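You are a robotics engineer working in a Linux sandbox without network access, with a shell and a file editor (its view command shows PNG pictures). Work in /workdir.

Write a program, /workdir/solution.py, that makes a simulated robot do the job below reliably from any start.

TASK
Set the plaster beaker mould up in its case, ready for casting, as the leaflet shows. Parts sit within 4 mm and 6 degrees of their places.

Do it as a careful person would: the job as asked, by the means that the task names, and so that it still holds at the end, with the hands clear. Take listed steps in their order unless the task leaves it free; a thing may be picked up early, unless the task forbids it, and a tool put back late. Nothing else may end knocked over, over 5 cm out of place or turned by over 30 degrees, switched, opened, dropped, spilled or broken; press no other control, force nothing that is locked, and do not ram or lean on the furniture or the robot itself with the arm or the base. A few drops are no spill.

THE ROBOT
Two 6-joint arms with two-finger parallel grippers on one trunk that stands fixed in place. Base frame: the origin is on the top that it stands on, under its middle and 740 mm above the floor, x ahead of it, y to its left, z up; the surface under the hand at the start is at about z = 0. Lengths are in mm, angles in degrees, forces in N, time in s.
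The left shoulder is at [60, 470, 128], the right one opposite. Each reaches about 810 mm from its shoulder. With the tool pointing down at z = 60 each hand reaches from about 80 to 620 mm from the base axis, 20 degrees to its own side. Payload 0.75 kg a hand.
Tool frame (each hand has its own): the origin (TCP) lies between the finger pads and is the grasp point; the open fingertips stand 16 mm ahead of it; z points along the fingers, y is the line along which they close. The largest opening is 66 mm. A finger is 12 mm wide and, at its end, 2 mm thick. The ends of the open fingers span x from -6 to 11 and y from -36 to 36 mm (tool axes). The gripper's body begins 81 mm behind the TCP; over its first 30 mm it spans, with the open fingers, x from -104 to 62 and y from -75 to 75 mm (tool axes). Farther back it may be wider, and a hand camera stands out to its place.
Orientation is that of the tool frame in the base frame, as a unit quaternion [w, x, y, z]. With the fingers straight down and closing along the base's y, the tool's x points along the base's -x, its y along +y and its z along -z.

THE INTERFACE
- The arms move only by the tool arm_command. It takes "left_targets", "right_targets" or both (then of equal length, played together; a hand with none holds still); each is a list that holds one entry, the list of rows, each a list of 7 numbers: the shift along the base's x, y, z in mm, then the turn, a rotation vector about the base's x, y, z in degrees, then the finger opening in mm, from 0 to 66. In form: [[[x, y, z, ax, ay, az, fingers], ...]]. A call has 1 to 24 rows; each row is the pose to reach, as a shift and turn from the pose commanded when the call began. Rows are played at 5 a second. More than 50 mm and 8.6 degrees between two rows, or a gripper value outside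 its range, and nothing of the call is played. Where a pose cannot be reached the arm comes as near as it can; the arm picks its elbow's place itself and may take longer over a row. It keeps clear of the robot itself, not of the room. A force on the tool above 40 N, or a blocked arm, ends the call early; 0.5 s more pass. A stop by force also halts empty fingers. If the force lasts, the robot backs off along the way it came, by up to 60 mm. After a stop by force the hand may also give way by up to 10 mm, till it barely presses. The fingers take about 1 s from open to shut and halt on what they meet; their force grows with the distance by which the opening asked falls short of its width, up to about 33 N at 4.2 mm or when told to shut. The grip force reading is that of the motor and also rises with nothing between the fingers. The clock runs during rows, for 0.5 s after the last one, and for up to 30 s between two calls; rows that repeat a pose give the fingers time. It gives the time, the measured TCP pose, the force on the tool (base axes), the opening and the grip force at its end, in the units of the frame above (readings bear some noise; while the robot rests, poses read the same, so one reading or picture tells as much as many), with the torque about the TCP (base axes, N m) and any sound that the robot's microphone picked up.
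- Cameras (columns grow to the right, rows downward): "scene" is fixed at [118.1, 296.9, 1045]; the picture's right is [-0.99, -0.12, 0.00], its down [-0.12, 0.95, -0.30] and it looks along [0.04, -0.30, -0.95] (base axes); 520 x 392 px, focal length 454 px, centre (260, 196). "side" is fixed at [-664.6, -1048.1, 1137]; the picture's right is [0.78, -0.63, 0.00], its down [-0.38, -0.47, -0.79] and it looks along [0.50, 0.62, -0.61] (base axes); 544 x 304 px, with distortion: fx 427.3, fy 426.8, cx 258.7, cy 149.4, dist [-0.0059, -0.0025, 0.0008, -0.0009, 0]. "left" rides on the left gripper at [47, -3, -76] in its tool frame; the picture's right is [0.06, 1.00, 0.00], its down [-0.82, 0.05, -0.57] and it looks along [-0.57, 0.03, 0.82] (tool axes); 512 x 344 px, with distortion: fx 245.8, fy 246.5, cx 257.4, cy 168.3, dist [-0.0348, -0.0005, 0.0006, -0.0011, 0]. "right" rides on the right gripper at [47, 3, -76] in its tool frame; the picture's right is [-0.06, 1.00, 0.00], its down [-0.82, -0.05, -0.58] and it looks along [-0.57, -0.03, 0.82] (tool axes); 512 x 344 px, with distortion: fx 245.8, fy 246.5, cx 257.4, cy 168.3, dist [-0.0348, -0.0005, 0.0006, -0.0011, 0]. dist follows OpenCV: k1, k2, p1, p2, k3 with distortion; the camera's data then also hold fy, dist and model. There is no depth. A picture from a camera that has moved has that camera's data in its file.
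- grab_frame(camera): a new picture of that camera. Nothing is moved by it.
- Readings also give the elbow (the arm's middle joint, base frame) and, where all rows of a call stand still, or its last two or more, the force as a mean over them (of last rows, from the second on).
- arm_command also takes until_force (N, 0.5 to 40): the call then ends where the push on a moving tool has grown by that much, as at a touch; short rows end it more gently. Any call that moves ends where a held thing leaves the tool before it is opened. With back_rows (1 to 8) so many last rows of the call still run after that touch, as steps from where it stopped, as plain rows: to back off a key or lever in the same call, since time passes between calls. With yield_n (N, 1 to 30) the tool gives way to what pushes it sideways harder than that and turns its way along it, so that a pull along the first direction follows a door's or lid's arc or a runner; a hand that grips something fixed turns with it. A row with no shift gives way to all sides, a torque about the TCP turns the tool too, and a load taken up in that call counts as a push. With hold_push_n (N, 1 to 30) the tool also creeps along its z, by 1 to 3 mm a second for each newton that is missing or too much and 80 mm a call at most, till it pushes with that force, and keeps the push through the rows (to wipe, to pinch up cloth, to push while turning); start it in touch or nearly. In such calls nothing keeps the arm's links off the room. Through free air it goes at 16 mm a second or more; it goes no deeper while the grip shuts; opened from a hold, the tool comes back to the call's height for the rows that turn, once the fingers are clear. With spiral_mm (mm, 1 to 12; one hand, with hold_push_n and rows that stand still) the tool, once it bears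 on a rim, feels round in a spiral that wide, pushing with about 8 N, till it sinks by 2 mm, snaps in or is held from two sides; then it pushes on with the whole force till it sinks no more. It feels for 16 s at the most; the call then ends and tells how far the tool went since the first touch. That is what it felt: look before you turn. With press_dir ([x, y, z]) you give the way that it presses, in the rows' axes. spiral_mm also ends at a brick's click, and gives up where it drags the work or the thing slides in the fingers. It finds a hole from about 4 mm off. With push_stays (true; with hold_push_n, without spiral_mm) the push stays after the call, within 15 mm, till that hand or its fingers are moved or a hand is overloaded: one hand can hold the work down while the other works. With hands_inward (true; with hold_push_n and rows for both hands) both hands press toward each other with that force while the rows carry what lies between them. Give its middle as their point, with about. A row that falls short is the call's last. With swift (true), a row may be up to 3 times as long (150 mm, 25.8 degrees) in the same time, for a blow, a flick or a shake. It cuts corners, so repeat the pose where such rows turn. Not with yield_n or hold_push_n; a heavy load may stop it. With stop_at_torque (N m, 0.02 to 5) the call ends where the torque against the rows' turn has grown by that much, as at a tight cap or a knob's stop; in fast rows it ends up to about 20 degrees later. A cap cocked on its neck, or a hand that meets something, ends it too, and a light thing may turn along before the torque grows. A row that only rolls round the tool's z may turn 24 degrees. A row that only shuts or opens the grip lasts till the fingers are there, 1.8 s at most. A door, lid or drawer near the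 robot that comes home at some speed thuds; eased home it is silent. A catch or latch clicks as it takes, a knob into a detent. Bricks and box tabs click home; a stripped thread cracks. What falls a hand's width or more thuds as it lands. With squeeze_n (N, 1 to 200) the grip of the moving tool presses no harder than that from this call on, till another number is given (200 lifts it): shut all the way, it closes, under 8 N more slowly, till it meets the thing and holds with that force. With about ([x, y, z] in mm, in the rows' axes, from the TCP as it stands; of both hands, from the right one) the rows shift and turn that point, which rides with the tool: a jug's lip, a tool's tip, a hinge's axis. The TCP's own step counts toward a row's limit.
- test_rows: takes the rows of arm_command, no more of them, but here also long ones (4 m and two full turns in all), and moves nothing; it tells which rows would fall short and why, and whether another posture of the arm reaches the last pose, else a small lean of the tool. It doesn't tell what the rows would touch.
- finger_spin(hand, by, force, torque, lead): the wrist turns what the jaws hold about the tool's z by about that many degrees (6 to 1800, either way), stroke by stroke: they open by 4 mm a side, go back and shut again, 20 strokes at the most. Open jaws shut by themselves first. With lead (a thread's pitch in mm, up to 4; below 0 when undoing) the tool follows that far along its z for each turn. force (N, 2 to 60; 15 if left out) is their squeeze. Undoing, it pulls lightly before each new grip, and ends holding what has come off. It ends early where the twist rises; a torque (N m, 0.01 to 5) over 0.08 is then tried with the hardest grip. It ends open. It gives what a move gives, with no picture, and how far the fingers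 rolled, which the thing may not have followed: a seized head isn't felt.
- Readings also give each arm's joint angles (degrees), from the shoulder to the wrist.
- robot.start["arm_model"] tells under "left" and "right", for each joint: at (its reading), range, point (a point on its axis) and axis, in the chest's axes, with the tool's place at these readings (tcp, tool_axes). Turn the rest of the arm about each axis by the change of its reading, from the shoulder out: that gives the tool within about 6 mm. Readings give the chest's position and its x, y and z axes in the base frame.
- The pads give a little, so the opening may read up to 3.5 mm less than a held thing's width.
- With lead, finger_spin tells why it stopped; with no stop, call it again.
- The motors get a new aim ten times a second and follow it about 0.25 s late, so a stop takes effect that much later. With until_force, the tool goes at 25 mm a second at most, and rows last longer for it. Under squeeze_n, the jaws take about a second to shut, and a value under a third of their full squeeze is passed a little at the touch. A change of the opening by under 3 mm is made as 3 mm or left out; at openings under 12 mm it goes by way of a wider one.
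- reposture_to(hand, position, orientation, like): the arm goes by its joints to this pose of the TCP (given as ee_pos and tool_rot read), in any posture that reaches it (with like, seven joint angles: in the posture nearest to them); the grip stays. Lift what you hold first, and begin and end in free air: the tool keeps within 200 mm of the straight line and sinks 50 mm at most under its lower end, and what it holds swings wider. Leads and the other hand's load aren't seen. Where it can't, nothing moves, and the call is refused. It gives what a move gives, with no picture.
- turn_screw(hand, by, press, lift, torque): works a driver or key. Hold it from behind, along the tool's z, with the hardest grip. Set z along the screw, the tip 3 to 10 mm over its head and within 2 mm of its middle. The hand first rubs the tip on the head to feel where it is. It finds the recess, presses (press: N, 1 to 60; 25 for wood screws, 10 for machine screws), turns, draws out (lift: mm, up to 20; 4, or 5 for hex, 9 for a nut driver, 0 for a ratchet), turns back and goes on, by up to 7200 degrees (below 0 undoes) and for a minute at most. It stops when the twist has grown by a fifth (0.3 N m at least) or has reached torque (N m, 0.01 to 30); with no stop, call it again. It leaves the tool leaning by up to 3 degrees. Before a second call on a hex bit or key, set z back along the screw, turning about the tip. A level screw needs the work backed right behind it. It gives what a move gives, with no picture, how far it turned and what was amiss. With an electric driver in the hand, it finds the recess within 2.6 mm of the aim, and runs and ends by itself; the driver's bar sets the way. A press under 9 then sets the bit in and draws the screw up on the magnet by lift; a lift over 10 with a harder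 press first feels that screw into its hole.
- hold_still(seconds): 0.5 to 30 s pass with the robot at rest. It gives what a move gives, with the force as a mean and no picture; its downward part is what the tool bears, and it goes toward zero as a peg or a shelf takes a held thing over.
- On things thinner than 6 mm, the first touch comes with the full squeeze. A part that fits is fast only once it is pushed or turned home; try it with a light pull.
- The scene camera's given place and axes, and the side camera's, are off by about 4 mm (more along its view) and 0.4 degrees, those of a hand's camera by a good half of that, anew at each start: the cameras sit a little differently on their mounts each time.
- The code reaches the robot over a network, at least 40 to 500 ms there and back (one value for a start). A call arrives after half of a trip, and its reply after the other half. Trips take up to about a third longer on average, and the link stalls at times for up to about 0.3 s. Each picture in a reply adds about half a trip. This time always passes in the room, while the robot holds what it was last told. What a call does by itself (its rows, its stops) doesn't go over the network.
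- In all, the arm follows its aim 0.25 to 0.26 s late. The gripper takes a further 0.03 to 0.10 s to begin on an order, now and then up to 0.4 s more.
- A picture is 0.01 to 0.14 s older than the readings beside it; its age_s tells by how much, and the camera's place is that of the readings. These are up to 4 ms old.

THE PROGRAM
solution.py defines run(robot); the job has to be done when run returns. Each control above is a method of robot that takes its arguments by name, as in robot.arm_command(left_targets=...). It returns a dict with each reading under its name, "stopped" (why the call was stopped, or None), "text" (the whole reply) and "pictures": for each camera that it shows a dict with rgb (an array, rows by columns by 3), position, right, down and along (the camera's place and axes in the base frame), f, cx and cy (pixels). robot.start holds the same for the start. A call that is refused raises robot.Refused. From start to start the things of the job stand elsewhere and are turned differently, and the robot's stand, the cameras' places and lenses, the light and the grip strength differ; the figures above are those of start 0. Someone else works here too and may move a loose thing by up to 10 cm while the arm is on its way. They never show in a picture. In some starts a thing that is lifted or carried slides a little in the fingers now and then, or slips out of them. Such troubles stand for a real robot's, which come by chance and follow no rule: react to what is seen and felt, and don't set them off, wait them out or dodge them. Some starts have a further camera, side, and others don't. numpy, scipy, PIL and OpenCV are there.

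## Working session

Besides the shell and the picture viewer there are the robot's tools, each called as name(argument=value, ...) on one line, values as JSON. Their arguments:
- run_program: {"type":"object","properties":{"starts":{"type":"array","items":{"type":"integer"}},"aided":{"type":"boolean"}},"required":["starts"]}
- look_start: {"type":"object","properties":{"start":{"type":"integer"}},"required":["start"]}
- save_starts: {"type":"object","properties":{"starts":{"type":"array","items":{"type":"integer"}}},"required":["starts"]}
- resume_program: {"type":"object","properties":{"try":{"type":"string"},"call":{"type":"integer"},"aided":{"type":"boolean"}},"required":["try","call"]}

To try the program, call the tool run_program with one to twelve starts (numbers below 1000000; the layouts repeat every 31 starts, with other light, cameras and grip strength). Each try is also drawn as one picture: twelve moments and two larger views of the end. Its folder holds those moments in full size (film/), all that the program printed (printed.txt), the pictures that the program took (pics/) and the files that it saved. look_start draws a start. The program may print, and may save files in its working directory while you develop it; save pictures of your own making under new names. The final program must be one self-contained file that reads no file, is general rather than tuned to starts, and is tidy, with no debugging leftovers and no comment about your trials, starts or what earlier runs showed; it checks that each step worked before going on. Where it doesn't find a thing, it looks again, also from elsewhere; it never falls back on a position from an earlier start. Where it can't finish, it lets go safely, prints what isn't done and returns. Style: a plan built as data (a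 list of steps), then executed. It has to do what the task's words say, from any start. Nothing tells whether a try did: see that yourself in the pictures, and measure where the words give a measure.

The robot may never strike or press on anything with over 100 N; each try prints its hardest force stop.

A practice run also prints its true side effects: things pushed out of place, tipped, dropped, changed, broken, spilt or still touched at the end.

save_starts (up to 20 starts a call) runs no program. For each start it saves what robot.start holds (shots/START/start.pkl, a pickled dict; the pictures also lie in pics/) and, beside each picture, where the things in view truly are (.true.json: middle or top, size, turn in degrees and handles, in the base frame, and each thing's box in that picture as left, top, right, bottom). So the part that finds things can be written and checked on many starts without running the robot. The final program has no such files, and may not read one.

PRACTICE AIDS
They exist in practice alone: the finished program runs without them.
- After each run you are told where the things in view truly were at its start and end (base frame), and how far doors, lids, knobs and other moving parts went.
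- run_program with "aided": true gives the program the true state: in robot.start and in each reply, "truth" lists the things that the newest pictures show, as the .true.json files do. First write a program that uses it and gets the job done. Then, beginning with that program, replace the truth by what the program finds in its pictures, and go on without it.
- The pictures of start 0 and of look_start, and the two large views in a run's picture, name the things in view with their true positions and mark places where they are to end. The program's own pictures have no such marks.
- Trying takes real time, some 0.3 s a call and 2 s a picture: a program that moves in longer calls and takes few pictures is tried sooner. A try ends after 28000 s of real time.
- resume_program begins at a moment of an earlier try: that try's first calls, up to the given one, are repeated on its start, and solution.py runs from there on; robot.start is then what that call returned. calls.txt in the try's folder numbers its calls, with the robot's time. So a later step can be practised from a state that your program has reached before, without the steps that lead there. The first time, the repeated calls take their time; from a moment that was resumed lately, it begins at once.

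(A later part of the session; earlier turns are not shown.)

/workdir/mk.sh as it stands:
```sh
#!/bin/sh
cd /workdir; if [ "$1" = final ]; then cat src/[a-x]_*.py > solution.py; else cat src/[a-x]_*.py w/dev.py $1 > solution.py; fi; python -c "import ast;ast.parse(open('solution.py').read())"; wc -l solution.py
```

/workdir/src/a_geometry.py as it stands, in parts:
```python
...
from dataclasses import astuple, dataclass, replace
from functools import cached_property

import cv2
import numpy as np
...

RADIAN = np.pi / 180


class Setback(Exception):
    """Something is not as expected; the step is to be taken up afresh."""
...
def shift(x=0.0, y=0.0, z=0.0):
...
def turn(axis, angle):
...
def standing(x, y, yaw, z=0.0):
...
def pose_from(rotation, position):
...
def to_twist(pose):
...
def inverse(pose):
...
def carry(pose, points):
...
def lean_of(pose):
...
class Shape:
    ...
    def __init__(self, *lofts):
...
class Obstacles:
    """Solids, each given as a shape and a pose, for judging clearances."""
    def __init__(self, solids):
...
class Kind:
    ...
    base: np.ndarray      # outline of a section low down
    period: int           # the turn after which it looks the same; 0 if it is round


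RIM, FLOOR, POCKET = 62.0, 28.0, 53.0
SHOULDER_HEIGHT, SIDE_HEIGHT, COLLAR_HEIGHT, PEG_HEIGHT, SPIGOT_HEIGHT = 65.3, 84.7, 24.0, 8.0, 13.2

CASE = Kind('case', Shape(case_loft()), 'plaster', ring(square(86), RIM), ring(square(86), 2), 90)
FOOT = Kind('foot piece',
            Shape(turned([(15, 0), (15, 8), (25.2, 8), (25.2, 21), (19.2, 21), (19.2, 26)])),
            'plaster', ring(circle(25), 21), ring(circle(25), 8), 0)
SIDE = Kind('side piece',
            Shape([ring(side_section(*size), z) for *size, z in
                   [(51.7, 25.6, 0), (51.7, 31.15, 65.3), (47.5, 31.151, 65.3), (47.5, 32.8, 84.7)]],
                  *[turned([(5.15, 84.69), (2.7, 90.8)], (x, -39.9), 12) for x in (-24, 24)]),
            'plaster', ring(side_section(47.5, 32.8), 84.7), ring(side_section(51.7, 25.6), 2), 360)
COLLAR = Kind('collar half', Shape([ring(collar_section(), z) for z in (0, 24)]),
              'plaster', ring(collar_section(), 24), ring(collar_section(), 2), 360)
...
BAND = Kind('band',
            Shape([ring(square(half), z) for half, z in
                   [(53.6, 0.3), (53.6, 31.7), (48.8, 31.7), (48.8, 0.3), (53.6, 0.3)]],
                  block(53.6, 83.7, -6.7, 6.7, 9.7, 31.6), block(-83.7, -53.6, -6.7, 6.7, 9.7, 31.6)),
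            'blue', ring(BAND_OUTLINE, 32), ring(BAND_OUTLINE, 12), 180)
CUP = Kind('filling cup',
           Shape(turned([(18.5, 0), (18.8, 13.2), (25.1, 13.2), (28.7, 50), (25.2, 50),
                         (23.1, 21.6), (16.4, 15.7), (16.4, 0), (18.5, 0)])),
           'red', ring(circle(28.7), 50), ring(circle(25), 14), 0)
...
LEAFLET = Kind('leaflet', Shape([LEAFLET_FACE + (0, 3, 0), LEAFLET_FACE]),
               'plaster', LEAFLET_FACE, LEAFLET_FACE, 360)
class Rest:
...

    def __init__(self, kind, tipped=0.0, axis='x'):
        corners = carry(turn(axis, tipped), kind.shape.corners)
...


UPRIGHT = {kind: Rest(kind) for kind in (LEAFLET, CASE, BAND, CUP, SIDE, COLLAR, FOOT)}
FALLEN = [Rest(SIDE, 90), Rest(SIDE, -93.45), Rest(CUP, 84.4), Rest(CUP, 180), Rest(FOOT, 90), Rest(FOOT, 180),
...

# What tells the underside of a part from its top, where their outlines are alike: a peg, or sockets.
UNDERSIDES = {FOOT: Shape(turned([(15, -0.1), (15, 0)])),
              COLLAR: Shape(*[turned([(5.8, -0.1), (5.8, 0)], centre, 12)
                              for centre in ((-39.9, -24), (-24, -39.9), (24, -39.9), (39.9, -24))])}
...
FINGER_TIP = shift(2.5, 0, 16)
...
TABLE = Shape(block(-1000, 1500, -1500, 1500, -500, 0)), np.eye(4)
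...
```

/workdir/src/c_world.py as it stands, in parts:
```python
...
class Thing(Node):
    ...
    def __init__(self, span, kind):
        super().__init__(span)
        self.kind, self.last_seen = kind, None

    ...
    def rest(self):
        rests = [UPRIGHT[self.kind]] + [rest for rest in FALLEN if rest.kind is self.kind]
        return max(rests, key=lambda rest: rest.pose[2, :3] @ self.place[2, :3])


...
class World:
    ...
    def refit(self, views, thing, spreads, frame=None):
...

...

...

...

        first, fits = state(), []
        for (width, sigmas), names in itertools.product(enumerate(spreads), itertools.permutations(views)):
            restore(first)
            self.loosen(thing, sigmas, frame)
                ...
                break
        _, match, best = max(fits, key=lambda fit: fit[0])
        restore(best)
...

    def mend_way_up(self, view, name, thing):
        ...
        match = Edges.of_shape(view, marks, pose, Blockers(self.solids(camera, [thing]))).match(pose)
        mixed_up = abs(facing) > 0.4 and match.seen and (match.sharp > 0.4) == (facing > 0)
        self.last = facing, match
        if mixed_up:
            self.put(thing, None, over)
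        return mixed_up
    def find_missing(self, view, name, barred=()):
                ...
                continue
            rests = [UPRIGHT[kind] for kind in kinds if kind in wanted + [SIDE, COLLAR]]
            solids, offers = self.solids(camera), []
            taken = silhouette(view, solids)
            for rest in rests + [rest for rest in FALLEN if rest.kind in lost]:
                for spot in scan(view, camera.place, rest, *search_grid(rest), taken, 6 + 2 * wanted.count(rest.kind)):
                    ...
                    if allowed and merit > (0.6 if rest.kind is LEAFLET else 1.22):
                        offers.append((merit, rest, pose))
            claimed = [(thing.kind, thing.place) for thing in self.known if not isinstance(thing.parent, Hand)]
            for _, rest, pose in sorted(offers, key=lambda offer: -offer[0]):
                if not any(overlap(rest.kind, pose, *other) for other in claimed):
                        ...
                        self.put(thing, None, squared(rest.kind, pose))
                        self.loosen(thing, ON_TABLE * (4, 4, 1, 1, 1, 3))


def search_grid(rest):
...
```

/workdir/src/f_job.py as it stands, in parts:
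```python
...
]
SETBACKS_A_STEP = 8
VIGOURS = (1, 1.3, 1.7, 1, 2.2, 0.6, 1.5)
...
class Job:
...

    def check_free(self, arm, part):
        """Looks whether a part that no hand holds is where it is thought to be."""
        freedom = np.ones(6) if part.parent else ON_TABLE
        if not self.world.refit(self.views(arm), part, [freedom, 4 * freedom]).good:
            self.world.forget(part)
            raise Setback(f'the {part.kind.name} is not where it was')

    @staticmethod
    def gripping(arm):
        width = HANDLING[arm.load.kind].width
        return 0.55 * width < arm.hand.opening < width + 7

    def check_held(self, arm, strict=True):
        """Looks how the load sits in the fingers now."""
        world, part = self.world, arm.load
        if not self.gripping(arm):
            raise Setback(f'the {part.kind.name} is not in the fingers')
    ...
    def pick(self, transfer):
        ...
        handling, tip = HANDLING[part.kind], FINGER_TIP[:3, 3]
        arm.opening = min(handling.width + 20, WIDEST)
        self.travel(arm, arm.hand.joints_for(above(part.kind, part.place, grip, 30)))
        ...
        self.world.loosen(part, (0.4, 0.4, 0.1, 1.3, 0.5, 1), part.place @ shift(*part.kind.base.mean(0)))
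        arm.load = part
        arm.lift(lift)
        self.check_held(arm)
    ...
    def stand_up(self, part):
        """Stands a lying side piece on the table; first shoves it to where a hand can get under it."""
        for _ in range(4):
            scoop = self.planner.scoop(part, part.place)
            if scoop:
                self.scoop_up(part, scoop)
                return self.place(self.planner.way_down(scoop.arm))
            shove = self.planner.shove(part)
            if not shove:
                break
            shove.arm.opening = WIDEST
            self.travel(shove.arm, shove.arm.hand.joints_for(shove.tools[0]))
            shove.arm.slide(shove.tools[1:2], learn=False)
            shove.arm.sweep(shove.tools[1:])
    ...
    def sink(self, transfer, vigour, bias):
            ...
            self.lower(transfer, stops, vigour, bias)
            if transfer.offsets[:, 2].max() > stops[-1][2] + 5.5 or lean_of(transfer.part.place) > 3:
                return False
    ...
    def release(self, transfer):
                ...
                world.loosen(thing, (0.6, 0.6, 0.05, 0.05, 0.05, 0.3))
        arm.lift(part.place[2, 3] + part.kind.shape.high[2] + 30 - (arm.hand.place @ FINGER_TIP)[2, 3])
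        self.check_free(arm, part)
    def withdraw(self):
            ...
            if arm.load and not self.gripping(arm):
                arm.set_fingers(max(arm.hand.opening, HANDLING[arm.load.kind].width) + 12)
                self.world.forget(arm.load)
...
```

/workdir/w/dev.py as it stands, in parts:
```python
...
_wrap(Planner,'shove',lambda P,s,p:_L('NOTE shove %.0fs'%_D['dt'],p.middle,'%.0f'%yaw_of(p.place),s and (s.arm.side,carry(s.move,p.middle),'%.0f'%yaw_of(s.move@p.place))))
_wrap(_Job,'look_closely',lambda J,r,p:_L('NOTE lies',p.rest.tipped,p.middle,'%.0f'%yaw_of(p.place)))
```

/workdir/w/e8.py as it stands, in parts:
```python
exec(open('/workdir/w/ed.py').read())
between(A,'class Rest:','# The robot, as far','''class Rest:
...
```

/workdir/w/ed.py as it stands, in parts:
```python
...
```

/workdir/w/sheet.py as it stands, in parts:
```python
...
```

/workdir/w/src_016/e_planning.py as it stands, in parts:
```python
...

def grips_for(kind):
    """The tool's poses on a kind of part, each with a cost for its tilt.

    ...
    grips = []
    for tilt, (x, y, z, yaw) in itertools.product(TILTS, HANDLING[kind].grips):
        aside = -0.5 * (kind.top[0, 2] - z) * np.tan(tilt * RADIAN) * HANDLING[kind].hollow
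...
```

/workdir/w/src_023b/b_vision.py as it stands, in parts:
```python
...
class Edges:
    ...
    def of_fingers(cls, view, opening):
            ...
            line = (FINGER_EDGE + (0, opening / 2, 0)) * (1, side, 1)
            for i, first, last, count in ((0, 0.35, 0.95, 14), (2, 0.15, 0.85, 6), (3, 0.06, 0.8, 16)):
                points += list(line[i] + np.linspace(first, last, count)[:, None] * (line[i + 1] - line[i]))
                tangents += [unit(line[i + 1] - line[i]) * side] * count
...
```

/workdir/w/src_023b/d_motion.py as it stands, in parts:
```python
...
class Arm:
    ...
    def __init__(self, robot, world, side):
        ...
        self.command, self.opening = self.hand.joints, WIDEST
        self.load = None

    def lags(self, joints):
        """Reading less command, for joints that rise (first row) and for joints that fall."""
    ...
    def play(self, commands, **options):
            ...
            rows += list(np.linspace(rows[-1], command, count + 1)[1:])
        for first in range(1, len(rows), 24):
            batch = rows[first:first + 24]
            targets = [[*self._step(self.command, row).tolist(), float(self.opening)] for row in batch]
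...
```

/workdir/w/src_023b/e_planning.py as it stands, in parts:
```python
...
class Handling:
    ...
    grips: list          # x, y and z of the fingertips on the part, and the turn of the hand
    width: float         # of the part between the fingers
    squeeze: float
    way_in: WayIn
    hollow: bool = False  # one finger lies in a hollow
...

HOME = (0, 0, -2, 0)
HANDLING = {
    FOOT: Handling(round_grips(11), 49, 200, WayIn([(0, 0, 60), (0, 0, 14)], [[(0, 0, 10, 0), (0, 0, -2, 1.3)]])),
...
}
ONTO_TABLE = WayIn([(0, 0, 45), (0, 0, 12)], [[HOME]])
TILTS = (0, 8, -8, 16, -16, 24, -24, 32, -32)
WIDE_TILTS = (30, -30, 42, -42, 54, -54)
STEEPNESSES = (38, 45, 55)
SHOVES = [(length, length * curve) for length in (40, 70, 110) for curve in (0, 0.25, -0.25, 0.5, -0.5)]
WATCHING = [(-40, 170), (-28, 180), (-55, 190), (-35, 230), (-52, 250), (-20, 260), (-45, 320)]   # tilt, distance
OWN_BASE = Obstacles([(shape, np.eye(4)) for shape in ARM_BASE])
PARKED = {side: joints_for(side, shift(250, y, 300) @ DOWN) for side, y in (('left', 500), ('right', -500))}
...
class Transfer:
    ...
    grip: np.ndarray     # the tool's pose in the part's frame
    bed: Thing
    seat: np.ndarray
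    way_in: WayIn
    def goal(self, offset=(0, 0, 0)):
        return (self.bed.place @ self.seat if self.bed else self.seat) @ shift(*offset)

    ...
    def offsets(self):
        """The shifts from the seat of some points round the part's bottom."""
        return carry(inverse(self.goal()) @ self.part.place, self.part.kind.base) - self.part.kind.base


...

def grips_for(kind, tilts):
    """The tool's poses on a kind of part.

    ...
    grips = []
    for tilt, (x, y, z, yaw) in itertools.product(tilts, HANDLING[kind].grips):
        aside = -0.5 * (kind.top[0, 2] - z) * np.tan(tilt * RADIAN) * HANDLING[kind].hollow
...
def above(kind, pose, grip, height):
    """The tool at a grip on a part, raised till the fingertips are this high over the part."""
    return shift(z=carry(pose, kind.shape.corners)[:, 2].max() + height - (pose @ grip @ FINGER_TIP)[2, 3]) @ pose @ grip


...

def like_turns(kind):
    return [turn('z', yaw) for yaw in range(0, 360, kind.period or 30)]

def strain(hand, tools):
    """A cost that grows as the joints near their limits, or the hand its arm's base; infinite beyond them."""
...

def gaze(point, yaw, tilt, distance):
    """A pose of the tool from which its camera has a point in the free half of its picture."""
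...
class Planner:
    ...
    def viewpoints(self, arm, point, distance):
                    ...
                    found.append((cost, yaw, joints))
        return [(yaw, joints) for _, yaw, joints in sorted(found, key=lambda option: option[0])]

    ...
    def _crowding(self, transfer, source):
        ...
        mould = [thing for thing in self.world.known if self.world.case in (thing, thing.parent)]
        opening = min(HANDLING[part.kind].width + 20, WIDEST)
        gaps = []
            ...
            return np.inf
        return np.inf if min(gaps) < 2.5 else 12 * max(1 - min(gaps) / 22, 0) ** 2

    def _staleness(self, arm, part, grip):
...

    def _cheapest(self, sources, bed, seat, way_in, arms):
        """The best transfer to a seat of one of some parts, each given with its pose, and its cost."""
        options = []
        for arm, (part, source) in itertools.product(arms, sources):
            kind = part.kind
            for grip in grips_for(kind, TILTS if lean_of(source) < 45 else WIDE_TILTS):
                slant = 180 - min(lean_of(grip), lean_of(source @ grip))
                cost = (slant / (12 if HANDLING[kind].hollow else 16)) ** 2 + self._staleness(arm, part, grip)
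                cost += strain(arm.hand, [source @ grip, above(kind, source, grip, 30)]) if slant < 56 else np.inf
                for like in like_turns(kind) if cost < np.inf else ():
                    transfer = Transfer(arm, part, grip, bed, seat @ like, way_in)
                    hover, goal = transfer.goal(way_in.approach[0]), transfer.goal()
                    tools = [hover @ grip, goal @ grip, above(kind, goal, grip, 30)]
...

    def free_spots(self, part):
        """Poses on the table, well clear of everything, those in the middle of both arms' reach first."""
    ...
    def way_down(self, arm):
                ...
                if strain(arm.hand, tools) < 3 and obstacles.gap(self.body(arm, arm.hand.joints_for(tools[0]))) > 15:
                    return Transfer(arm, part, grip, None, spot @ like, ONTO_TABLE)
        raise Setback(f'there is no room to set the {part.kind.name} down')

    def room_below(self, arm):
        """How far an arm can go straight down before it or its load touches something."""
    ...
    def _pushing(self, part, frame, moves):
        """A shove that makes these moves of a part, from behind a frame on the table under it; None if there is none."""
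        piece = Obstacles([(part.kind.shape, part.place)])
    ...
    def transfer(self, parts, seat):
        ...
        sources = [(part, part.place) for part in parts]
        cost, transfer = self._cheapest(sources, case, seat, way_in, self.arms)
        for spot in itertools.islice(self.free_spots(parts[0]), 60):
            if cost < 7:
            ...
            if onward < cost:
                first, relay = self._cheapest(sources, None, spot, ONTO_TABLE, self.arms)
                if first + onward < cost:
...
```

```bash
cd /workdir && cat > w/e9.py <<'E'
exec(open('/workdir/w/ed.py').read())
sub(A,'(5.8, -0.1), (5.8, 0)','(6.4, -0.1), (6.4, 0)')
between(A,'UPRIGHT = {kind','# What tells the','''# Upright first, and then the ways in which a thing may lie after a fall, those that are soonest mended first.
RESTS = {kind: [Rest(kind)] + [Rest(kind, *way) for way in ways] for kind, ways in {
    LEAFLET: [], CASE: [], BAND: [], SIDE: [('x', 90), ('x', -93.45)],
    CUP: [('x', 84.4), ('x', 180)], FOOT: [('x', 90), ('x', 180)],
    COLLAR: [('y', 90), ('y', -90), ('x', 90), ('x', -90), ('x', 180)]}.items()}

''')
sub(A,"def __init__(self, kind, tipped=0.0, axis='x'):","def __init__(self, kind, axis='x', tipped=0.0):")
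sub(C,'''        rests = [UPRIGHT[self.kind]] + [rest for rest in FALLEN if rest.kind is self.kind]
        return max(rests, key''','''        return max(RESTS[self.kind], key''')
sub(C,'self.kind, self.last_seen = kind, None','self.kind, self.last_seen, self.found_by = kind, None, None')
sub(C,'''        self.last = facing, match
        if mixed_up:
            self.put(thing, None, over)''','''        if mixed_up:
            self.put(thing, thing.parent, over)''')
sub(C,'(match.sharp > 0.4) ==','(match.sharp > 0.42) ==')
sub(C,'''            rests = [UPRIGHT[kind] for kind in kinds if kind in wanted + [SIDE, COLLAR]]
''','''            rests = [RESTS[kind][0] for kind in kinds if kind in wanted + [SIDE, COLLAR]]
''')
sub(C,'for rest in rests + [rest for rest in FALLEN if rest.kind in lost]:','for rest in rests + [rest for kind in kinds if kind in lost for rest in RESTS[kind][1:]]:')
sub(C,'offers.append((merit, rest, pose))','offers.append((merit - 0.08 * (rest.tipped == 180), rest, pose))')
sub(C,'''                        self.loosen(thing, ON_TABLE * (4, 4, 1, 1, 1, 3))
''','''                        self.loosen(thing, ON_TABLE * (4, 4, 1, 1, 1, 3))
                        thing.found_by = name
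''')
sub(D,'''        self.load = None

''','''        self.load, self.width = None, None

    @property
    def gripping(self):
        """Whether the fingers stand about as far apart as the load is wide."""
        return 0.55 * self.width < self.hand.opening < self.width + 7

''')
# planning
sub(P,'WIDE_TILTS = (30, -30, 42, -42, 54, -54)\n','')
sub(P,'''HOME = (0, 0, -2, 0)
''','''def grips_about(points, axis, widths):
    """Poses of the tool from all sides on some points of a part, each with the width between the fingers.

    The widths are given by the turn, about an axis, of the line along which the fingers close.
    """
    return [(shift(*point) @ turn(axis, roll) @ turn('y', pitch) @ shift(z=4) @ inverse(FINGER_TIP), width)
            for point in points for roll, width in widths.items() for pitch in range(0, 360, 15)]


HOME = (0, 0, -2, 0)
''')
sub(P,'''ONTO_TABLE = ''','''TURNING_GRIPS = {
    FOOT: grips_about([(0, 0, 14.5)], 'z', dict.fromkeys(range(0, 360, 30), 49)),
    CUP: grips_about([(0, 0, 33)], 'z', dict.fromkeys(range(0, 360, 30), 54)),
    COLLAR: grips_about([(x, -23.75, 12) for x in (-34, 34)], 'x', {0: 47.5, 90: 24, 180: 47.5, 270: 24}),
}
ONTO_TABLE = ''')
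sub(P,'''    bed: Thing
    seat''','''    width: float
    bed: Thing
    seat''')
sub(P,'return (self.bed.place @ self.seat if self.bed else self.seat) @ shift(*offset)','return self.bed.place @ self.seat @ shift(*offset) if self.bed else shift(*offset) @ self.seat')
sub(P,'''        return carry(inverse(self.goal()) @ self.part.place, self.part.kind.base) - self.part.kind.base
''','''        shifts = carry(self.part.place, self.part.kind.base) - carry(self.goal(), self.part.kind.base)
        return shifts @ self.goal()[:3, :3] if self.bed else shifts

    @property
    def lean(self):
        return lean_of(self.part.place @ inverse(self.goal()))
''')
sub(P,'def grips_for(kind, tilts):\n    """The tool\'s poses on a kind of part.','def grips_for(kind):\n    """The tool\'s poses on an upright part.')
sub(P,'itertools.product(tilts, HANDLING','itertools.product(TILTS, HANDLING')
sub(P,'''    return shift(z=carry(pose, kind.shape.corners)[:, 2].max() + height - (pose @ grip @ FINGER_TIP)[2, 3]) @ pose @ grip
''','''    top, tool = carry(pose, kind.shape.corners)[:, 2].max(), pose @ grip
    return shift(z=top + height - (tool @ FINGER_TIP)[2, 3]) @ tool
''')
sub(P,'''            for grip in grips_for(kind, TILTS if lean_of(source) < 45 else WIDE_TILTS):
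                slant = 180 - min(lean_of(grip), lean_of(source @ grip))
                cost = (slant / (12 if HANDLING[kind].hollow else 16)) ** 2 + self._staleness(arm, part, grip)
                cost += strain(arm.hand, [source @ grip, above(kind, source, grip, 30)]) if slant < 56 else np.inf
                for like in like_turns(kind) if cost < np.inf else ():
                    transfer = Transfer(arm, part, grip, bed, seat @ like, way_in)
''','''            for grip in grips_for(kind):
                slant = 180 - lean_of(grip)
                cost = (slant / (12 if HANDLING[kind].hollow else 16)) ** 2 + self._staleness(arm, part, grip)
                cost += strain(arm.hand, [source @ grip, above(kind, source, grip, 30)])
                for like in like_turns(kind) if cost < np.inf else ():
                    transfer = Transfer(arm, part, grip, HANDLING[kind].width, bed, seat @ like, way_in)
''')
sub(P,'opening = min(HANDLING[part.kind].width + 20, WIDEST)','opening = min(transfer.width + 20, WIDEST)')
sub(P,'def _cheapest(self, sources, bed, seat, way_in, arms):','def _cheapest(self, sources, bed, seat, way_in):')
sub(P,'itertools.product(arms, sources)','itertools.product(self.arms, sources)')
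sub(P,'way_in, self.arms)','way_in)',2); sub(P,'ONTO_TABLE, self.arms)','ONTO_TABLE)')
between(P,'    def free_spots','    def room_below','''    def free_spots(self, part, rest):
        """Poses on the table, well clear of everything, those in the middle of both arms' reach first."""
        others = [(thing.kind.shape, thing.place) for thing in self.world.known if thing is not part]
        obstacles = Obstacles(others + FIXTURES)
        cells = sorted(itertools.product(range(80, 440, 30), range(-330, 331, 30)),
                       key=lambda cell: np.hypot(cell[0] - 60, abs(cell[1]) + 470))
        for (x, y), yaw in itertools.product(cells, range(0, rest.period or 1, 45)):
            pose = standing(x, y, yaw) @ rest.pose
            if obstacles.gap([(part.kind.shape, pose)]) > 28:
                yield pose

    def _awkwardness(self, arm, part, pose, grip, width):
        """A cost for taking or leaving a part with some grip at a pose on the table."""
        tools = [pose @ grip, above(part.kind, pose, grip, 30)] if downward(pose @ grip) else None
        cost = strain(arm.hand, tools) + ((180 - lean_of(tools[0])) / 35) ** 2 if tools else np.inf
        if cost == np.inf:
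            return cost
        bodies = [arm.hand.solids(arm.hand.joints_for(tool), min(width + 20, WIDEST)) for tool in tools]
        gap = min(self.obstacles(arm, [part]).gap(sum(bodies, [])),
                  Obstacles([TABLE, (part.kind.shape, pose)]).gap(bodies[0][2:]) - 5)
        return cost + nearness(gap)

    def way_down(self, arm):
        """A transfer of an arm's load to a free spot on the table, upright if that can be."""
        part, grip = arm.load, inverse(arm.load.pose)
        for rest in RESTS[part.kind]:
            for spot, like in itertools.product(self.free_spots(part, rest), like_turns(part.kind)):
                if self._awkwardness(arm, part, spot @ like, grip, arm.width) < 5:
                    return Transfer(arm, part, grip, arm.width, None, spot @ like, ONTO_TABLE)
        raise Setback(f'there is no room to set the {part.kind.name} down')

    def _takings(self, part, pose, rest):
        """The cost, arm, grip and width of the ways of taking a part at a pose so that it can be left in a rest."""
        for grip, width in TURNING_GRIPS[part.kind]:
            if downward(pose @ grip) and any(downward(rest.pose @ like @ grip) for like in like_turns(part.kind)):
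                for arm in self.arms:
                    cost = self._awkwardness(arm, part, pose, grip, width)
                    if cost < 14:
                        yield cost + self._staleness(arm, part, grip), arm, grip, width

    def turning(self, part):
        """A transfer over the table that turns a fallen part upright, or else to where that can be done next."""
        rests = RESTS[part.kind]
        for rank, rest in enumerate(rests):
            takings, best = sorted(self._takings(part, part.place, rest), key=lambda way: way[0])[:16], (np.inf, None)
            for count, spot in enumerate(self.free_spots(part, rest) if takings else ()):
                if best[0] < 7 + count / 12:
                    break
                onward = min((way[0] for better in rests[:rank] for way in self._takings(part, spot, better)),
                             default=np.inf if rank else 0)
                for (cost, arm, grip, width), like in itertools.product(takings, like_turns(part.kind)):
                    if cost + onward < best[0]:
                        cost += onward + self._awkwardness(arm, part, spot @ like, grip, width)
                        if cost < best[0]:
                            best = cost, Transfer(arm, part, grip, width, None, spot @ like, ONTO_TABLE)
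            if best[1]:
                self.tried.append(best[1])
                return best[1]
        raise Setback(f'no hand can get round the fallen {part.kind.name}')

''')
sub(P,'        return np.inf if min(gaps) < 2.5 else 12 * max(1 - min(gaps) / 22, 0) ** 2\n','        return nearness(min(gaps))\n')
sub(P,'''def gaze(''','''def nearness(gap):
    """A cost that grows as the hand comes near to something."""
    return np.inf if gap < 2.5 else 12 * max(1 - gap / 22, 0) ** 2


def downward(tool):
    """Whether the fingers point more or less down, and close along a level line."""
    return tool[2, 2] < -0.4 and abs(tool[2, 1]) < 0.2


def gaze(''')
sub(P,'self.free_spots(parts[0]), 60','self.free_spots(parts[0], parts[0].rest), 60')
sub(P,'"""A shove that makes these moves of a part, from behind a frame on the table under it; None if there is none."""','"""A shove that makes these moves of a part, from behind a frame on the table under it, or else None."""')
# job
between(J,'    def check_free','    def check_held','''    def check_free(self, arm, part):
        """Looks whether a part that no hand holds is where it is thought to be, and after a loss which way up."""
        world, views, freedom = self.world, self.views(arm), np.ones(6) if part.parent else ON_TABLE
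        if not world.refit(views, part, [freedom, 4 * freedom]).good:
            world.forget(part)
            raise Setback(f'the {part.kind.name} is not where it was')
        if part.last_seen and part.kind in UNDERSIDES and world.mend_way_up(views[arm.side], arm.side, part):
            raise Setback(f'the {part.kind.name} is the other way up')

''')
sub(J,'self.gripping(arm)','arm.gripping',3)
sub(J,'arm.opening = min(handling.width + 20, WIDEST)','arm.opening = min(transfer.width + 20, WIDEST)')
sub(J,'''        arm.load = part
        arm.lift(lift)''','''        arm.load, arm.width = part, transfer.width
        arm.lift(lift)''')
sub(J,'''        arm.load = part
        arm.lift(30)''','''        arm.load, arm.width = part, HANDLING[SIDE].width
        arm.lift(30)''')
sub(J,'max(arm.hand.opening, HANDLING[arm.load.kind].width) + 12','max(arm.hand.opening, arm.width) + 12')
sub(J,'lean_of(transfer.part.place)','transfer.lean',2)
sub(J,'arm.lift(part.place[2, 3] + part.kind.shape.high[2] + 30 - (arm.hand.place @ FINGER_TIP)[2, 3])','arm.lift(carry(part.place, part.kind.shape.corners)[:, 2].max() + 30 - (arm.hand.place @ FINGER_TIP)[2, 3])')
sub(J,'''        for _ in range(4):
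            self.withdraw()
            self.survey()
            parts = self.candidates(step)
            if parts[0].rest.tipped:
                self.look_closely(parts[0])
            if parts[0].rest.tipped and step.kind is SIDE:
                self.stand_up(parts[0])
                continue
            transfer = self.planner.transfer(parts, step.seat)
''','''        for _ in range(5):
            self.withdraw()
            self.survey()
            parts = self.candidates(step)
            if parts[0].rest.tipped and parts[0].found_by == 'scene':
                self.look_closely(parts[0])
            fallen = parts[0].rest.tipped
            if fallen and step.kind is SIDE:
                self.stand_up(parts[0])
                continue
            transfer = self.planner.turning(parts[0]) if fallen else self.planner.transfer(parts, step.seat)
''')
sub(J,'SETBACKS_A_STEP = 8','SETBACKS_A_STEP = 10')
E
python w/e9.py; cat w/t33.py; cat w/t32.py
```

```text
exec(open('/workdir/w/lib.py').read())
W,S=loadsnap('runs/015_start22/snap106.pkl'); arms=[Arm(None,W,s) for s in SHOULDERS]; P=Planner(W,arms)
part=W.things[7]; t=P.transfer([part],PLAN[2].seat); arm=t.arm; print(arm.side,t.bed,lean_of(t.grip))
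arm.hand.joints=arm.hand.joints_for(shift(z=25)@part.place@t.grip); arm.hand.opening=22; W.put(part,arm.hand,shift(z=25)@part.place); arm.load=part
goal=arm.hand.joints_for(t.tool(t.way_in.approach[0])); print(arm.hand.joints,goal,t.goal()[:3,3]); print(P.route(arm,goal))
O=P.obstacles(arm,table=True)
for radius, height in itertools.product((600, 380), (0, 200, 300, 400)):
    stops=[arm.hand.joints,*raised(arm.side,arm.hand.joints,height,radius),*raised(arm.side,goal,height,radius)[::-1],goal]
    print(radius,height,[[int(O.gap(P.body(arm,q))) for q in np.linspace(a,b,5)] for a,b in zip(stops,stops[1:])])
exec(open('/workdir/w/lib.py').read())
for d,s,rest,spot in (('015_start21','241',ON_ITS_BACK,standing(140.8,-120,34.4)),('015_start22','122',ON_ITS_FACE,standing(325.6,407,96))):
    W,S=loadsnap(f'runs/{d}/snap{s}.pkl'); part=W.missing[0]; W.put(part,None,spot@rest.pose); arms=[Arm(None,W,s) for s in SHOULDERS]; P=Planner(W,arms)
    def solve(v=0):
        for k in range(4):
            sc=P.scoop(part,part.place)
            if sc: 
                if v: print(sc.arm.side,sc.steepness,sc.tilt,sc.yaw)
                return k
            t0=time.time(); sh=P.shove(part)
            if not sh: return 8
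            part.pose=sh.tools[-1]@inverse(sh.tools[1])@part.pose
            if v: print(time.time()-t0,sh.arm.side,part.middle,yaw_of(part.pose))
        return 9
    solve(1)
    rng=np.random.default_rng(0); n=0; O=Obstacles([(t.kind.shape,t.place) for t in W.known if t is not part]+FIXTURES); res=[]
    while n<100:
        r=[ON_ITS_BACK,ON_ITS_FACE][n%2]; x=(rng.uniform(80,500),rng.uniform(-450,450),rng.uniform(0,360)); p=standing(*x)@r.pose
        if O.gap([(SIDE.shape,p)])<0: continue
        n+=1; part.pose=p; res.append(solve())
        if res[-1]>7: print(res[-1],np.array(x))
    print(np.bincount(res))
```

```bash
cd /workdir && cat > w/t37.py <<'E'
exec(open('/workdir/w/lib.py').read())
if len(sys.argv)>2: exec(sys.argv[2])
for snap,kind in (('238',COLLAR),('028',FOOT),('238',CUP)):
    W,S=loadsnap(f'runs/023_start40/snap{snap}.pkl'); part=[t for t in W.things if t.kind is kind][-1]; arms=[Arm(None,W,s) for s in SHOULDERS]; P=Planner(W,arms)
    def solve(v=0):
        P.tried=[]
        for k in range(5):
            if not part.rest.tipped: return k
            try: t=P.turning(part)
            except Setback: return 8 if k==0 else 7
            if v: print(t.arm.side,t.width,'slants %.0f %.0f'%(180-lean_of(part.place@t.grip),180-lean_of(t.seat@t.grip)),t.seat[:3,3])
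            part.pose=t.seat
        return 9
    if kind is COLLAR:
        W.put(part,None,standing(249.7,-135,176)@RESTS[COLLAR][3].pose); t0=time.time(); print(solve(1),time.time()-t0)
    rng=np.random.default_rng(0); O=Obstacles([(t.kind.shape,t.place) for t in W.known if t is not part]+FIXTURES)
    for r in RESTS[kind][1:]:
        res=[]; bad=[]; t0=time.time()
        while len(res)<int(sys.argv[1]):
            x=(rng.uniform(30,450),rng.uniform(-400,400),rng.uniform(0,360)); p=standing(*x)@r.pose
            g=O.gap([(kind.shape,p)])
            if g<0: continue
            part.pose=p; res.append(solve())
            if res[-1]>6: bad.append((res[-1],*map(int,x),int(g)))
        print(kind.name,r.tipped,np.bincount(res),'%.1fs'%((time.time()-t0)/len(res)),bad[:6],flush=True)
E
timeout 550 python w/t37.py 8
```

```text
right 24 slants 45 45 [ 362.00   36.25   47.50]
left 47.5 slants 60 30 [  80.00  173.75    0.00]
2 4.509229421615601
collar half 90 [ 0  5  3] 3.9s []
collar half -90 [ 0  6  2] 1.6s []
collar half 90 [ 0  0  6  1  0  0  0  0  1] 1.4s [(8, 208, 96, 358, 8)]
collar half -90 [ 0  0  2  6] 17.7s []
collar half 180 [ 0  0  6  2] 17.0s []
foot piece 90 [ 0  0  1  0  3  0  0  0  4] 3.0s [(8, 284, 183, 195, 14), (8, 288, -93, 358, 0), (8, 319, -88, 48, 20), (8, 333, 20, 111, 0)]
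foot piece 180 [ 0  3  3  0  0  0  0  0  2] 3.9s [(8, 279, -129, 140, 0), (8, 74, 103, 333, 25)]
filling cup 84.4 [ 0  6  2] 0.2s []
filling cup 180 [ 0  3  2  3] 15.7s []
```

```bash
cd /workdir && cat > w/e10.py <<'E'
exec(open('/workdir/w/ed.py').read())
between(P,'def like_turns','def strain','')
sub(A,'''    period: int           # the turn after which it looks the same; 0 if it is round
''','''    period: int           # the turn after which it looks the same; 0 if it is round

    @cached_property
    def like_turns(self):
        return [turn('z', yaw) for yaw in range(0, 360, self.period or 30)]
''')
sub(P,'like_turns(part.kind)','part.kind.like_turns',2); sub(P,'like_turns(kind)','kind.like_turns')
sub(C,'''        return max(RESTS[self.kind], key=lambda rest: rest.pose[2, :3] @ self.place[2, :3])
''','''        ups = np.array([(self.place @ like)[2, :3] for like in self.kind.like_turns])
        return max(RESTS[self.kind], key=lambda rest: (ups @ rest.pose[2, :3]).max())
''')
between(P,'    def free_spots','            pose = standing(x, y, yaw) @ rest.pose','''    def free_spots(self, part, rest, cells=SHARED_FIRST):
        """Poses on the table, well clear of everything, in the order of some cells."""
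        others = [(thing.kind.shape, thing.place) for thing in self.world.known if thing is not part]
        obstacles = Obstacles(others + FIXTURES)
        for (x, y), yaw in itertools.product(cells, range(0, rest.period or 1, 45)):
''')
sub(P,'OWN_BASE = ','''SHARED_FIRST = sorted(itertools.product(range(80, 440, 30), range(-330, 331, 30)),   # cells of the table
                      key=lambda cell: np.hypot(cell[0] - 60, abs(cell[1]) + 470))
OWN_BASE = ''')
between(P,'        rests = RESTS[part.kind]\n        for rank','            if best[1]:','''        rests, cells = RESTS[part.kind], sorted(SHARED_FIRST, key=lambda cell: np.hypot(*(cell - part.middle[:2])))
        for rank, rest in enumerate(rests):
            takings, best = sorted(self._takings(part, part.place, rest), key=first)[:16], (np.inf, None)
            for count, spot in enumerate(self.free_spots(part, rest, cells) if takings else ()):
                if best[0] < 7 + count / 12 or count > 400:
                    break
                cost, transfer = min(((cost + self._awkwardness(arm, part, spot @ like, grip, width),
                                       Transfer(arm, part, grip, width, None, spot @ like, ONTO_TABLE))
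                                      for cost, arm, grip, width in takings for like in part.kind.like_turns), key=first)
                if rank and cost < best[0]:
                    cost += min((way[0] for better in rests[:rank] for way in self._takings(part, transfer.seat, better)),
                                default=np.inf)
                best = min(best, (cost, transfer), key=first)
''')
sub(P,'key=lambda option: option[0]','key=first',9)
sub(P,'''                first, relay = self._cheapest(sources, None, spot, ONTO_TABLE)
                if first + onward < cost:
                    cost, transfer = first + onward, relay''','''                thither, relay = self._cheapest(sources, None, spot, ONTO_TABLE)
                if thither + onward < cost:
                    cost, transfer = thither + onward, relay''')
sub(C,'key=lambda fit: fit[0]','key=first'); sub(C,'key=lambda offer: -offer[0]','key=first, reverse=True')
sub(A,'from functools import cached_property\n','from functools import cached_property\nfrom operator import itemgetter\n')
sub(A,'RADIAN = np.pi / 180\n','RADIAN = np.pi / 180\nfirst = itemgetter(0)\n')
sub(C,'first, fits = state(), []','untouched, fits = state(), []'); sub(C,'restore(first)','restore(untouched)')
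sub(B,'for i, first, last, count in','for i, begin, end, count in'); sub(B,'np.linspace(first, last, count)','np.linspace(begin, end, count)')
sub(D,'''        for first in range(1, len(rows), 24):
            batch = rows[first:first + 24]''','''        for k in range(1, len(rows), 24):
            batch = rows[k:k + 24]''')
E
python w/e10.py; grep -n "\bfirst\b" src/*.py | grep -v '"""\|key=first\|#'; timeout 550 python w/t37.py 12
```

```text
src/a_geometry.py:20:first = itemgetter(0)
src/a_geometry.py:100:    A loft that ends on its first ring is a tube; any other gets two lids.
src/c_world.py:286:        The doubted thing, or else the whole scene, is sought more widely first. Things
right 24 slants 45 45 [ 236.25 -192.00   47.50]
left 47.5 slants 45 45 [ 373.75   90.00    0.00]
2 3.077115535736084
collar half 90 [ 0  8  2  0  0  0  0  0  0  2] 6.7s [(9, 422, 252, 0, 84), (9, 333, 20, 111, 10)]
collar half -90 [ 0  9  2  1] 1.0s []
collar half 90 [ 0  0  9  1  0  0  0  0  0  2] 3.6s [(9, 419, 374, 5, 170), (9, 366, 338, 95, 140)]
collar half -90 [ 0  0  6  2  0  0  0  0  2  2] 6.4s [(8, 54, -95, 154, 10), (9, 399, 249, 240, 56), (9, 432, 340, 269, 128), (8, 272, 81, 346, 15)]
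collar half 180 [  0   0  11   1] 1.1s []
foot piece 90 [ 0  1  5  0  0  0  0  0  5  1] 2.0s [(8, 284, 183, 195, 14), (8, 288, -93, 358, 0), (8, 319, -88, 48, 20), (8, 333, 20, 111, 0), (8, 279, -129, 140, 0), (9, 171, -279, 162, 44)]
foot piece 180 [ 0  0  7  3  0  0  0  0  2] 5.4s [(8, 74, 103, 333, 25), (8, 208, 96, 358, 3)]
filling cup 84.4 [ 0  9  2  0  0  0  0  0  1] 0.2s [(8, 279, -129, 140, 1)]
```

```bash
cd /workdir && cat > w/e11.py <<'E'
exec(open('/workdir/w/ed.py').read())
between(P,'def downward','def gaze','''def slanting(kind, pose, grip):
    """A cost for the slant of the hand on a part that rests at some pose; infinite if it cannot be held so."""
    tool = pose @ grip
    if tool[2, 2] > -0.4 or abs(tool[2, 1]) > 0.2:
        return np.inf
    gap = Obstacles([TABLE, (kind.shape, pose)]).gap(gripper_solids(tool, 0)[2:])
    return ((180 - lean_of(tool)) / 35) ** 2 + nearness(gap - 5)


''')
between(P,'        tools = [pose @ grip, above(part.kind, pose, grip, 30)] if','    def way_down','''        cost = slanting(part.kind, pose, grip)
        tools = [pose @ grip, above(part.kind, pose, grip, 30)] if cost < np.inf else []
        cost += strain(arm.hand, tools)
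        if cost == np.inf:
            return cost
        bodies = [arm.hand.solids(arm.hand.joints_for(tool), min(width + 20, WIDEST)) for tool in tools]
        return cost + nearness(self.obstacles(arm, [part]).gap(sum(bodies, [])))

''')
between(P,'        for grip, width in TURNING_GRIPS','    def turning','''        kind = part.kind
        for grip, width in TURNING_GRIPS[kind]:
            if slanting(kind, pose, grip) < 8 and any(slanting(kind, rest.pose @ like, grip) < 8
                                                      for like in kind.like_turns):
                for arm in self.arms:
                    cost = self._awkwardness(arm, part, pose, grip, width)
                    if cost < 14:
                        yield cost + self._staleness(arm, part, grip), arm, grip, width

''')
E
python w/e11.py; timeout 570 python w/t37.py 12
```

```text
right 24 slants 45 45 [ 272.00 -203.75   47.50]
right 47.5 slants 60 30 [ 260.00 -203.75    0.00]
2 0.2729496955871582
collar half 90 [ 0  7  5] 0.3s []
collar half -90 [ 0  9  3] 0.2s []
collar half 90 [  0   0  12] 0.3s []
collar half -90 [  0   0  10   0   0   0   0   0   2] 0.6s [(8, 54, -95, 154, 10), (8, 272, 81, 346, 15)]
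collar half 180 [  0   0  11   1] 0.3s []
foot piece 90 [ 0  1  6  0  0  0  0  0  5] 0.4s [(8, 284, 183, 195, 14), (8, 288, -93, 358, 0), (8, 319, -88, 48, 20), (8, 333, 20, 111, 0), (8, 279, -129, 140, 0)]
foot piece 180 [  0   0  10   0   0   0   0   0   2] 3.2s [(8, 74, 103, 333, 25), (8, 208, 96, 358, 3)]
filling cup 84.4 [ 0  9  2  0  0  0  0  0  1] 0.2s [(8, 279, -129, 140, 1)]
filling cup 180 [  0   0  11   1] 2.5s []
```

```bash
cd /workdir && python - <<'E'
exec(open('/workdir/w/ed.py').read())
sub(V,"_wrap(_Job,'look_closely'","_wrap(Planner,'turning',lambda P,t,p:_L('NOTE turning %.0fs'%_D['dt'],t.arm.side,t.width,p.rest.tipped,p.middle,'slants %.0f %.0f'%(180-lean_of(p.place@t.grip),180-lean_of(t.seat@t.grip)),t.seat[:3,3]))\n_wrap(_Job,'look_closely'")
E
cat > w/x6.py <<'E'
_RESUME='/workdir/runs/023_start40/snap238.pkl'
E
./mk.sh w/x6.py
```

```text
2134 solution.py
```

resume_program(try="023_start40", call=238, aided=true)

```text
start 40: the program ran to its end; ended at 939 s after 102 calls; force stops 0; side effects: none; picture: runs/025_start40/film.png
truly, at the start (base frame, mm): foot piece middle [79.0, 319.0, 13.0], turned -48.0 degrees; side piece middle [419.0, 213.0, 46.0], turned 70.0 degrees; side piece middle [292.0, 239.0, 46.0], turned 13.0 degrees; side piece middle [114.0, 171.0, 46.0], turned 174.0 degrees; side piece middle [246.0, 144.0, 46.0], turned 168.0 degrees; collar half middle [249.0, -180.0, 12.0], turned 158.0 degrees; collar half middle [43.0, -298.0, 12.0], turned -32.0 degrees; mould band middle [275.0, -389.0, 16.0], turned -21.0 degrees; filling cup middle [350.0, -22.0, 25.0], turned -37.0 degrees; mould case middle [182.0, -14.0, 31.0], turned -102.0 degrees; leaflet middle [505.0, -77.0, 133.0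], turned -100.0 degrees
truly, at the end (base frame, mm): foot piece middle [182.0, -15.0, 33.0], turned -153.0 degrees; side piece middle [174.0, -49.0, 74.0], turned -12.0 degrees; side piece middle [147.0, -7.0, 74.0], turned -102.0 degrees; side piece middle [217.0, -23.0, 74.0], turned 78.0 degrees; side piece middle [189.0, 19.0, 74.0], turned 168.0 degrees; collar half middle [244.0, -131.0, 24.0], turned 176.0 degrees; collar half middle [43.0, -298.0, 12.0], turned -32.0 degrees; mould band middle [275.0, -389.0, 16.0], turned -21.0 degrees; filling cup middle [350.0, -22.0, 25.0], turned -37.0 degrees
NOT done: the near collar half onto the keys
NOT done: the far collar half onto the keys
NOT done: the band onto the shoulders
NOT done: the filling cup into the collar
```

```bash
cd /workdir && grep -v "pic\|slide\|STEP" runs/025_start40/log.txt | cut -c1-330 | head -24
```

```text
  4  635   find 5.3s missing [] leaflet [498.7 -80.6 -96.4] []
  4  635  transfer 2.5s right collar half 9 at [  49.1 -302.4   12.0] tilt 8 to case
 10  658   trim  miss [ 0.7 -0.9 -0.5 -0.2 -0.1  0.1]
 11  660 REPLY arm_command None []
 12  661 SETBACK the right arm fell short
 16  673  transfer 2.6s right collar half 9 at [  49.1 -301.8   12.0] tilt 0 to case
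 20  688 REPLY arm_command None []
 21  689 SETBACK the right arm fell short
 25  702  transfer 2.7s right collar half 9 at [  49.2 -302.0   12.0] tilt 8 to case
 30  717   trim  miss [ 0.3 -0.3 -0.8 -0.3 -0.1  0.2]
 31  719 REPLY arm_command None []
 32  720 SETBACK the right arm fell short
 36  733  transfer 2.5s right collar half 9 at [  49.3 -301.9   12.0] tilt 0 to case
 40  747 REPLY arm_command None []
 41  748 SETBACK the right arm fell short
 45  761  transfer 2.9s right collar half 9 at [  49.3 -302.0   12.0] tilt 8 to case
 49  776 REPLY arm_command None []
 50  777 SETBACK the right arm fell short
 54  790  transfer 2.6s right collar half 9 at [  49.4 -302.1   12.0] tilt 8 to case
 59  805   trim  miss [ 0.2 -0.1 -0.4  0.1  0.0 -0.1]
 60  807 REPLY arm_command None []
 61  808 SETBACK the right arm fell short
 65  821  transfer 2.8s right collar half 9 at [  49.4 -301.9   12.0] tilt 0 to case
 69  836 REPLY arm_command None []
```

```bash
cd /workdir && cat > w/t38.py <<'E'
exec(open('/workdir/w/lib.py').read())
n=0
for d in ('025_start40','023_start3'):
    s,rec=pickle.load(open(f'runs/{d}/rec.pkl','rb'))
    for k,(nm,kw,r) in enumerate(rec):
        if 'out of reach' in r.get('text',''):
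            if n==0: print(r['text'])
            n+=1
            w,x,y,z=r['right_tool_rot']; T=pose_from(Rotation.from_quat([x,y,z,w]).as_matrix(),r['right_ee_pos']); L=shift(*-SHOULDERS['right'])@T
            if n%3==1: print(d,k,T[:3,3],'x',T[:3,0],'z',T[:3,2],joints_for('right',T),[int(OWN_BASE.gap([g])) for g in gripper_solids(L,47)])
E
python w/t38.py; ls w/x*.py; grep -l test_rows w/*.py
```

```text
time: 659.7
left_ee_pos: [250.1, 500.7, 301.5]
left_tool_rot: [-0.001, -0.002, 1.0, 0.001]
left_force: [-1.3, -1.0, -3.1]
left_ft_torque: [0.06, -0.09, 0.01]
left_width: 34.3
left_finger_force: 0.1
left_joint angles: [-9.0, -29.4, 0.0, 103.4, -0.1, 106.1, -8.9]
left_elbow: [-34.1, 454.9, 419.0]
right_ee_pos: [41.4, -308.6, 40.8]
right_tool_rot: [0.026, 0.955, -0.287, 0.076]
right_force: [0.2, 0.8, 4.1]
right_ft_torque: [-0.26, -0.03, -0.03]
right_width: 46.9
right_finger_force: 0.0
right_joint angles: [103.8, -19.5, 0.0, 149.5, -7.1, 57.3, -38.6]
right_elbow: [70.9, -513.0, 431.0]
right hand out of reach, approached as far as the arm can: row 4 (row 4: the arm would meet the robot's body; short by 6.0 mm and 0.0 degrees)
right joints allow a turn about the tool's z of: [110.0, 0.0]
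chest position: [-0.1, -0.0, 127.9]
chest axes: [[1.0, 0.0, 0.0], [0.0, 1.0, 0.0], [0.0, 0.0, 1.0]]
025_start40 10 [  41.40 -308.60   40.80] x [ 0.82 -0.54  0.16] z [ 0.13 -0.09 -0.99] [103.91 -19.67 149.63  -7.09  57.28 -38.42] [71, 26, 35, 64, 100, 71]
025_start40 39 [  41.90 -310.90   54.70] x [ 0.84 -0.55  0.02] z [ 0.01 -0.03 -1.00] [ 96.86 -26.98 151.07  -0.35  57.54 -49.82] [69, 28, 27, 57, 100, 61]
025_start40 68 [  42.20 -311.30   55.20] x [ 0.84 -0.54  0.02] z [ 0.01 -0.02 -1.00] [ 96.76 -27.39 151.22  -0.34  57.54 -50.53] [70, 27, 26, 56, 98, 60]
025_start40 97 [  41.80 -310.50   52.60] x [ 0.84 -0.54  0.02] z [ 0.00 -0.02 -1.00] [ 96.61 -26.84 151.45  -0.10  56.66 -50.70] [69, 28, 27, 57, 99, 61]
023_start3 336 [  86.00 -331.80   60.10] x [-0.84 -0.48  0.26] z [-0.22 -0.14 -0.97] [ 67.43 -23.21 148.76   9.06  67.40  32.82] [19, 50, 15, 51, 88, 54]
023_start3 363 [  85.90 -332.90   62.20] x [-0.84 -0.49  0.26] z [-0.22 -0.14 -0.97] [ 67.44 -23.84 148.71   8.91  68.00  32.87] [21, 49, 14, 50, 86, 53]
w/x1.py
w/x2.py
w/x3.py
w/x4.py
w/x5.py
w/x6.py
w/xc.py
w/x1.py
```

```bash
cd /workdir && cat > w/x7.py <<'E'
def _run(robot):
    J=Job(robot); J.start(); arm=J.arms[1]; T0=tool_at('right',arm.command); out=[]
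    for az,rel,tilt,z in itertools.product((50,100),range(0,360,30),(-24,0,24),(22,50,80,120,170)):
        d=np.array([np.cos(az*RADIAN),np.sin(az*RADIAN),0]); Ts=[]
        for r in 270-8*np.arange(24):
            T=shift(*(SHOULDERS['right']*(1,1,0)+r*d+(0,0,z)))@turn('z',az+rel)@DOWN@turn('y',tilt)
            if within_limits(joints_for('right',T),1): Ts.append(T)
        if len(Ts)<8: continue
        rows=[[*(T[:3,3]-T0[:3,3]).tolist(),*to_twist(T@inverse(T0))[3:].tolist(),47.] for T in Ts]
        try: txt=robot.r.test_rows(right_targets=[rows])['text']
        except Exception as e: txt='EXC '+str(e)
        out.append((az,rel,tilt,z,Ts,txt))
    pickle.dump(out,open('map.pkl','wb'))
E
./mk.sh w/x7.py
```

```text
2146 solution.py
```

run_program(starts=[3], aided=true)

```text
start 3: the program ran to its end; ended at 43 s after 336 calls; force stops 0; side effects: none; picture: runs/026_start3/film.png
truly, at the start (base frame, mm): foot piece middle [76.0, 72.0, 13.0], turned -80.0 degrees; side piece middle [187.0, 266.0, 46.0], turned -80.0 degrees; side piece middle [245.0, 160.0, 46.0], turned -113.0 degrees; side piece middle [397.0, -24.0, 46.0], turned 80.0 degrees; side piece middle [377.0, 244.0, 46.0], turned -110.0 degrees; collar half middle [-20.0, -221.0, 12.0], turned -70.0 degrees; collar half middle [73.0, -321.0, 12.0], turned 26.0 degrees; mould band middle [257.0, -424.0, 16.0], turned -110.0 degrees; filling cup middle [371.0, -234.0, 25.0], turned 38.0 degrees; leaflet middle [561.0, -151.0, 133.0], turned -103.0 degrees; mould case middle [232.0, -101.0, 31.0], turned -104.0 degrees
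truly, at the end (base frame, mm): foot piece middle [76.0, 72.0, 13.0], turned -80.0 degrees; side piece middle [187.0, 266.0, 46.0], turned -80.0 degrees; side piece middle [245.0, 160.0, 46.0], turned -113.0 degrees; side piece middle [397.0, -24.0, 46.0], turned 80.0 degrees; side piece middle [377.0, 244.0, 46.0], turned -110.0 degrees; collar half middle [-20.0, -221.0, 12.0], turned -70.0 degrees; collar half middle [73.0, -321.0, 12.0], turned 26.0 degrees; mould band middle [257.0, -424.0, 16.0], turned -110.0 degrees; filling cup middle [371.0, -234.0, 25.0], turned 38.0 degrees
```

```bash
cd /workdir && cat > w/t39.py <<'E'
exec(open('/workdir/w/lib.py').read())
import re
M=pickle.load(open('runs/026_start3/map.pkl','rb')); print(len(M))
for k in (0,7,40): print(M[k][:4],len(M[k][4]),M[k][5][:900],'\n')
E
python w/t39.py
```

```text
330
(50, 0, -24, 22) 11 right hand would fall short: row 10, 11 (row 10: the arm would meet the robot's body; short by 11.0 mm and 0.0 degrees; no clear posture reaches the last pose from here; it does with the tool turned by [-14.0, -1.0, -4.0] degrees about the base axes) 

(50, 0, 0, 80) 24 right hand would fall short: row 20, 21, 22, 23, 24 (row 20: the arm would meet the robot's body; short by 6.0 mm and 0.0 degrees; no clear posture reaches the last pose from here) 

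(50, 60, 24, 22) 24 right hand would fall short: row 15, 16, 17, 18, 19, 20, 21, 22, 23, 24 (row 15: the arm would meet the robot's body; short by 3.0 mm and 0.0 degrees; no clear posture reaches the last pose from here) 
```

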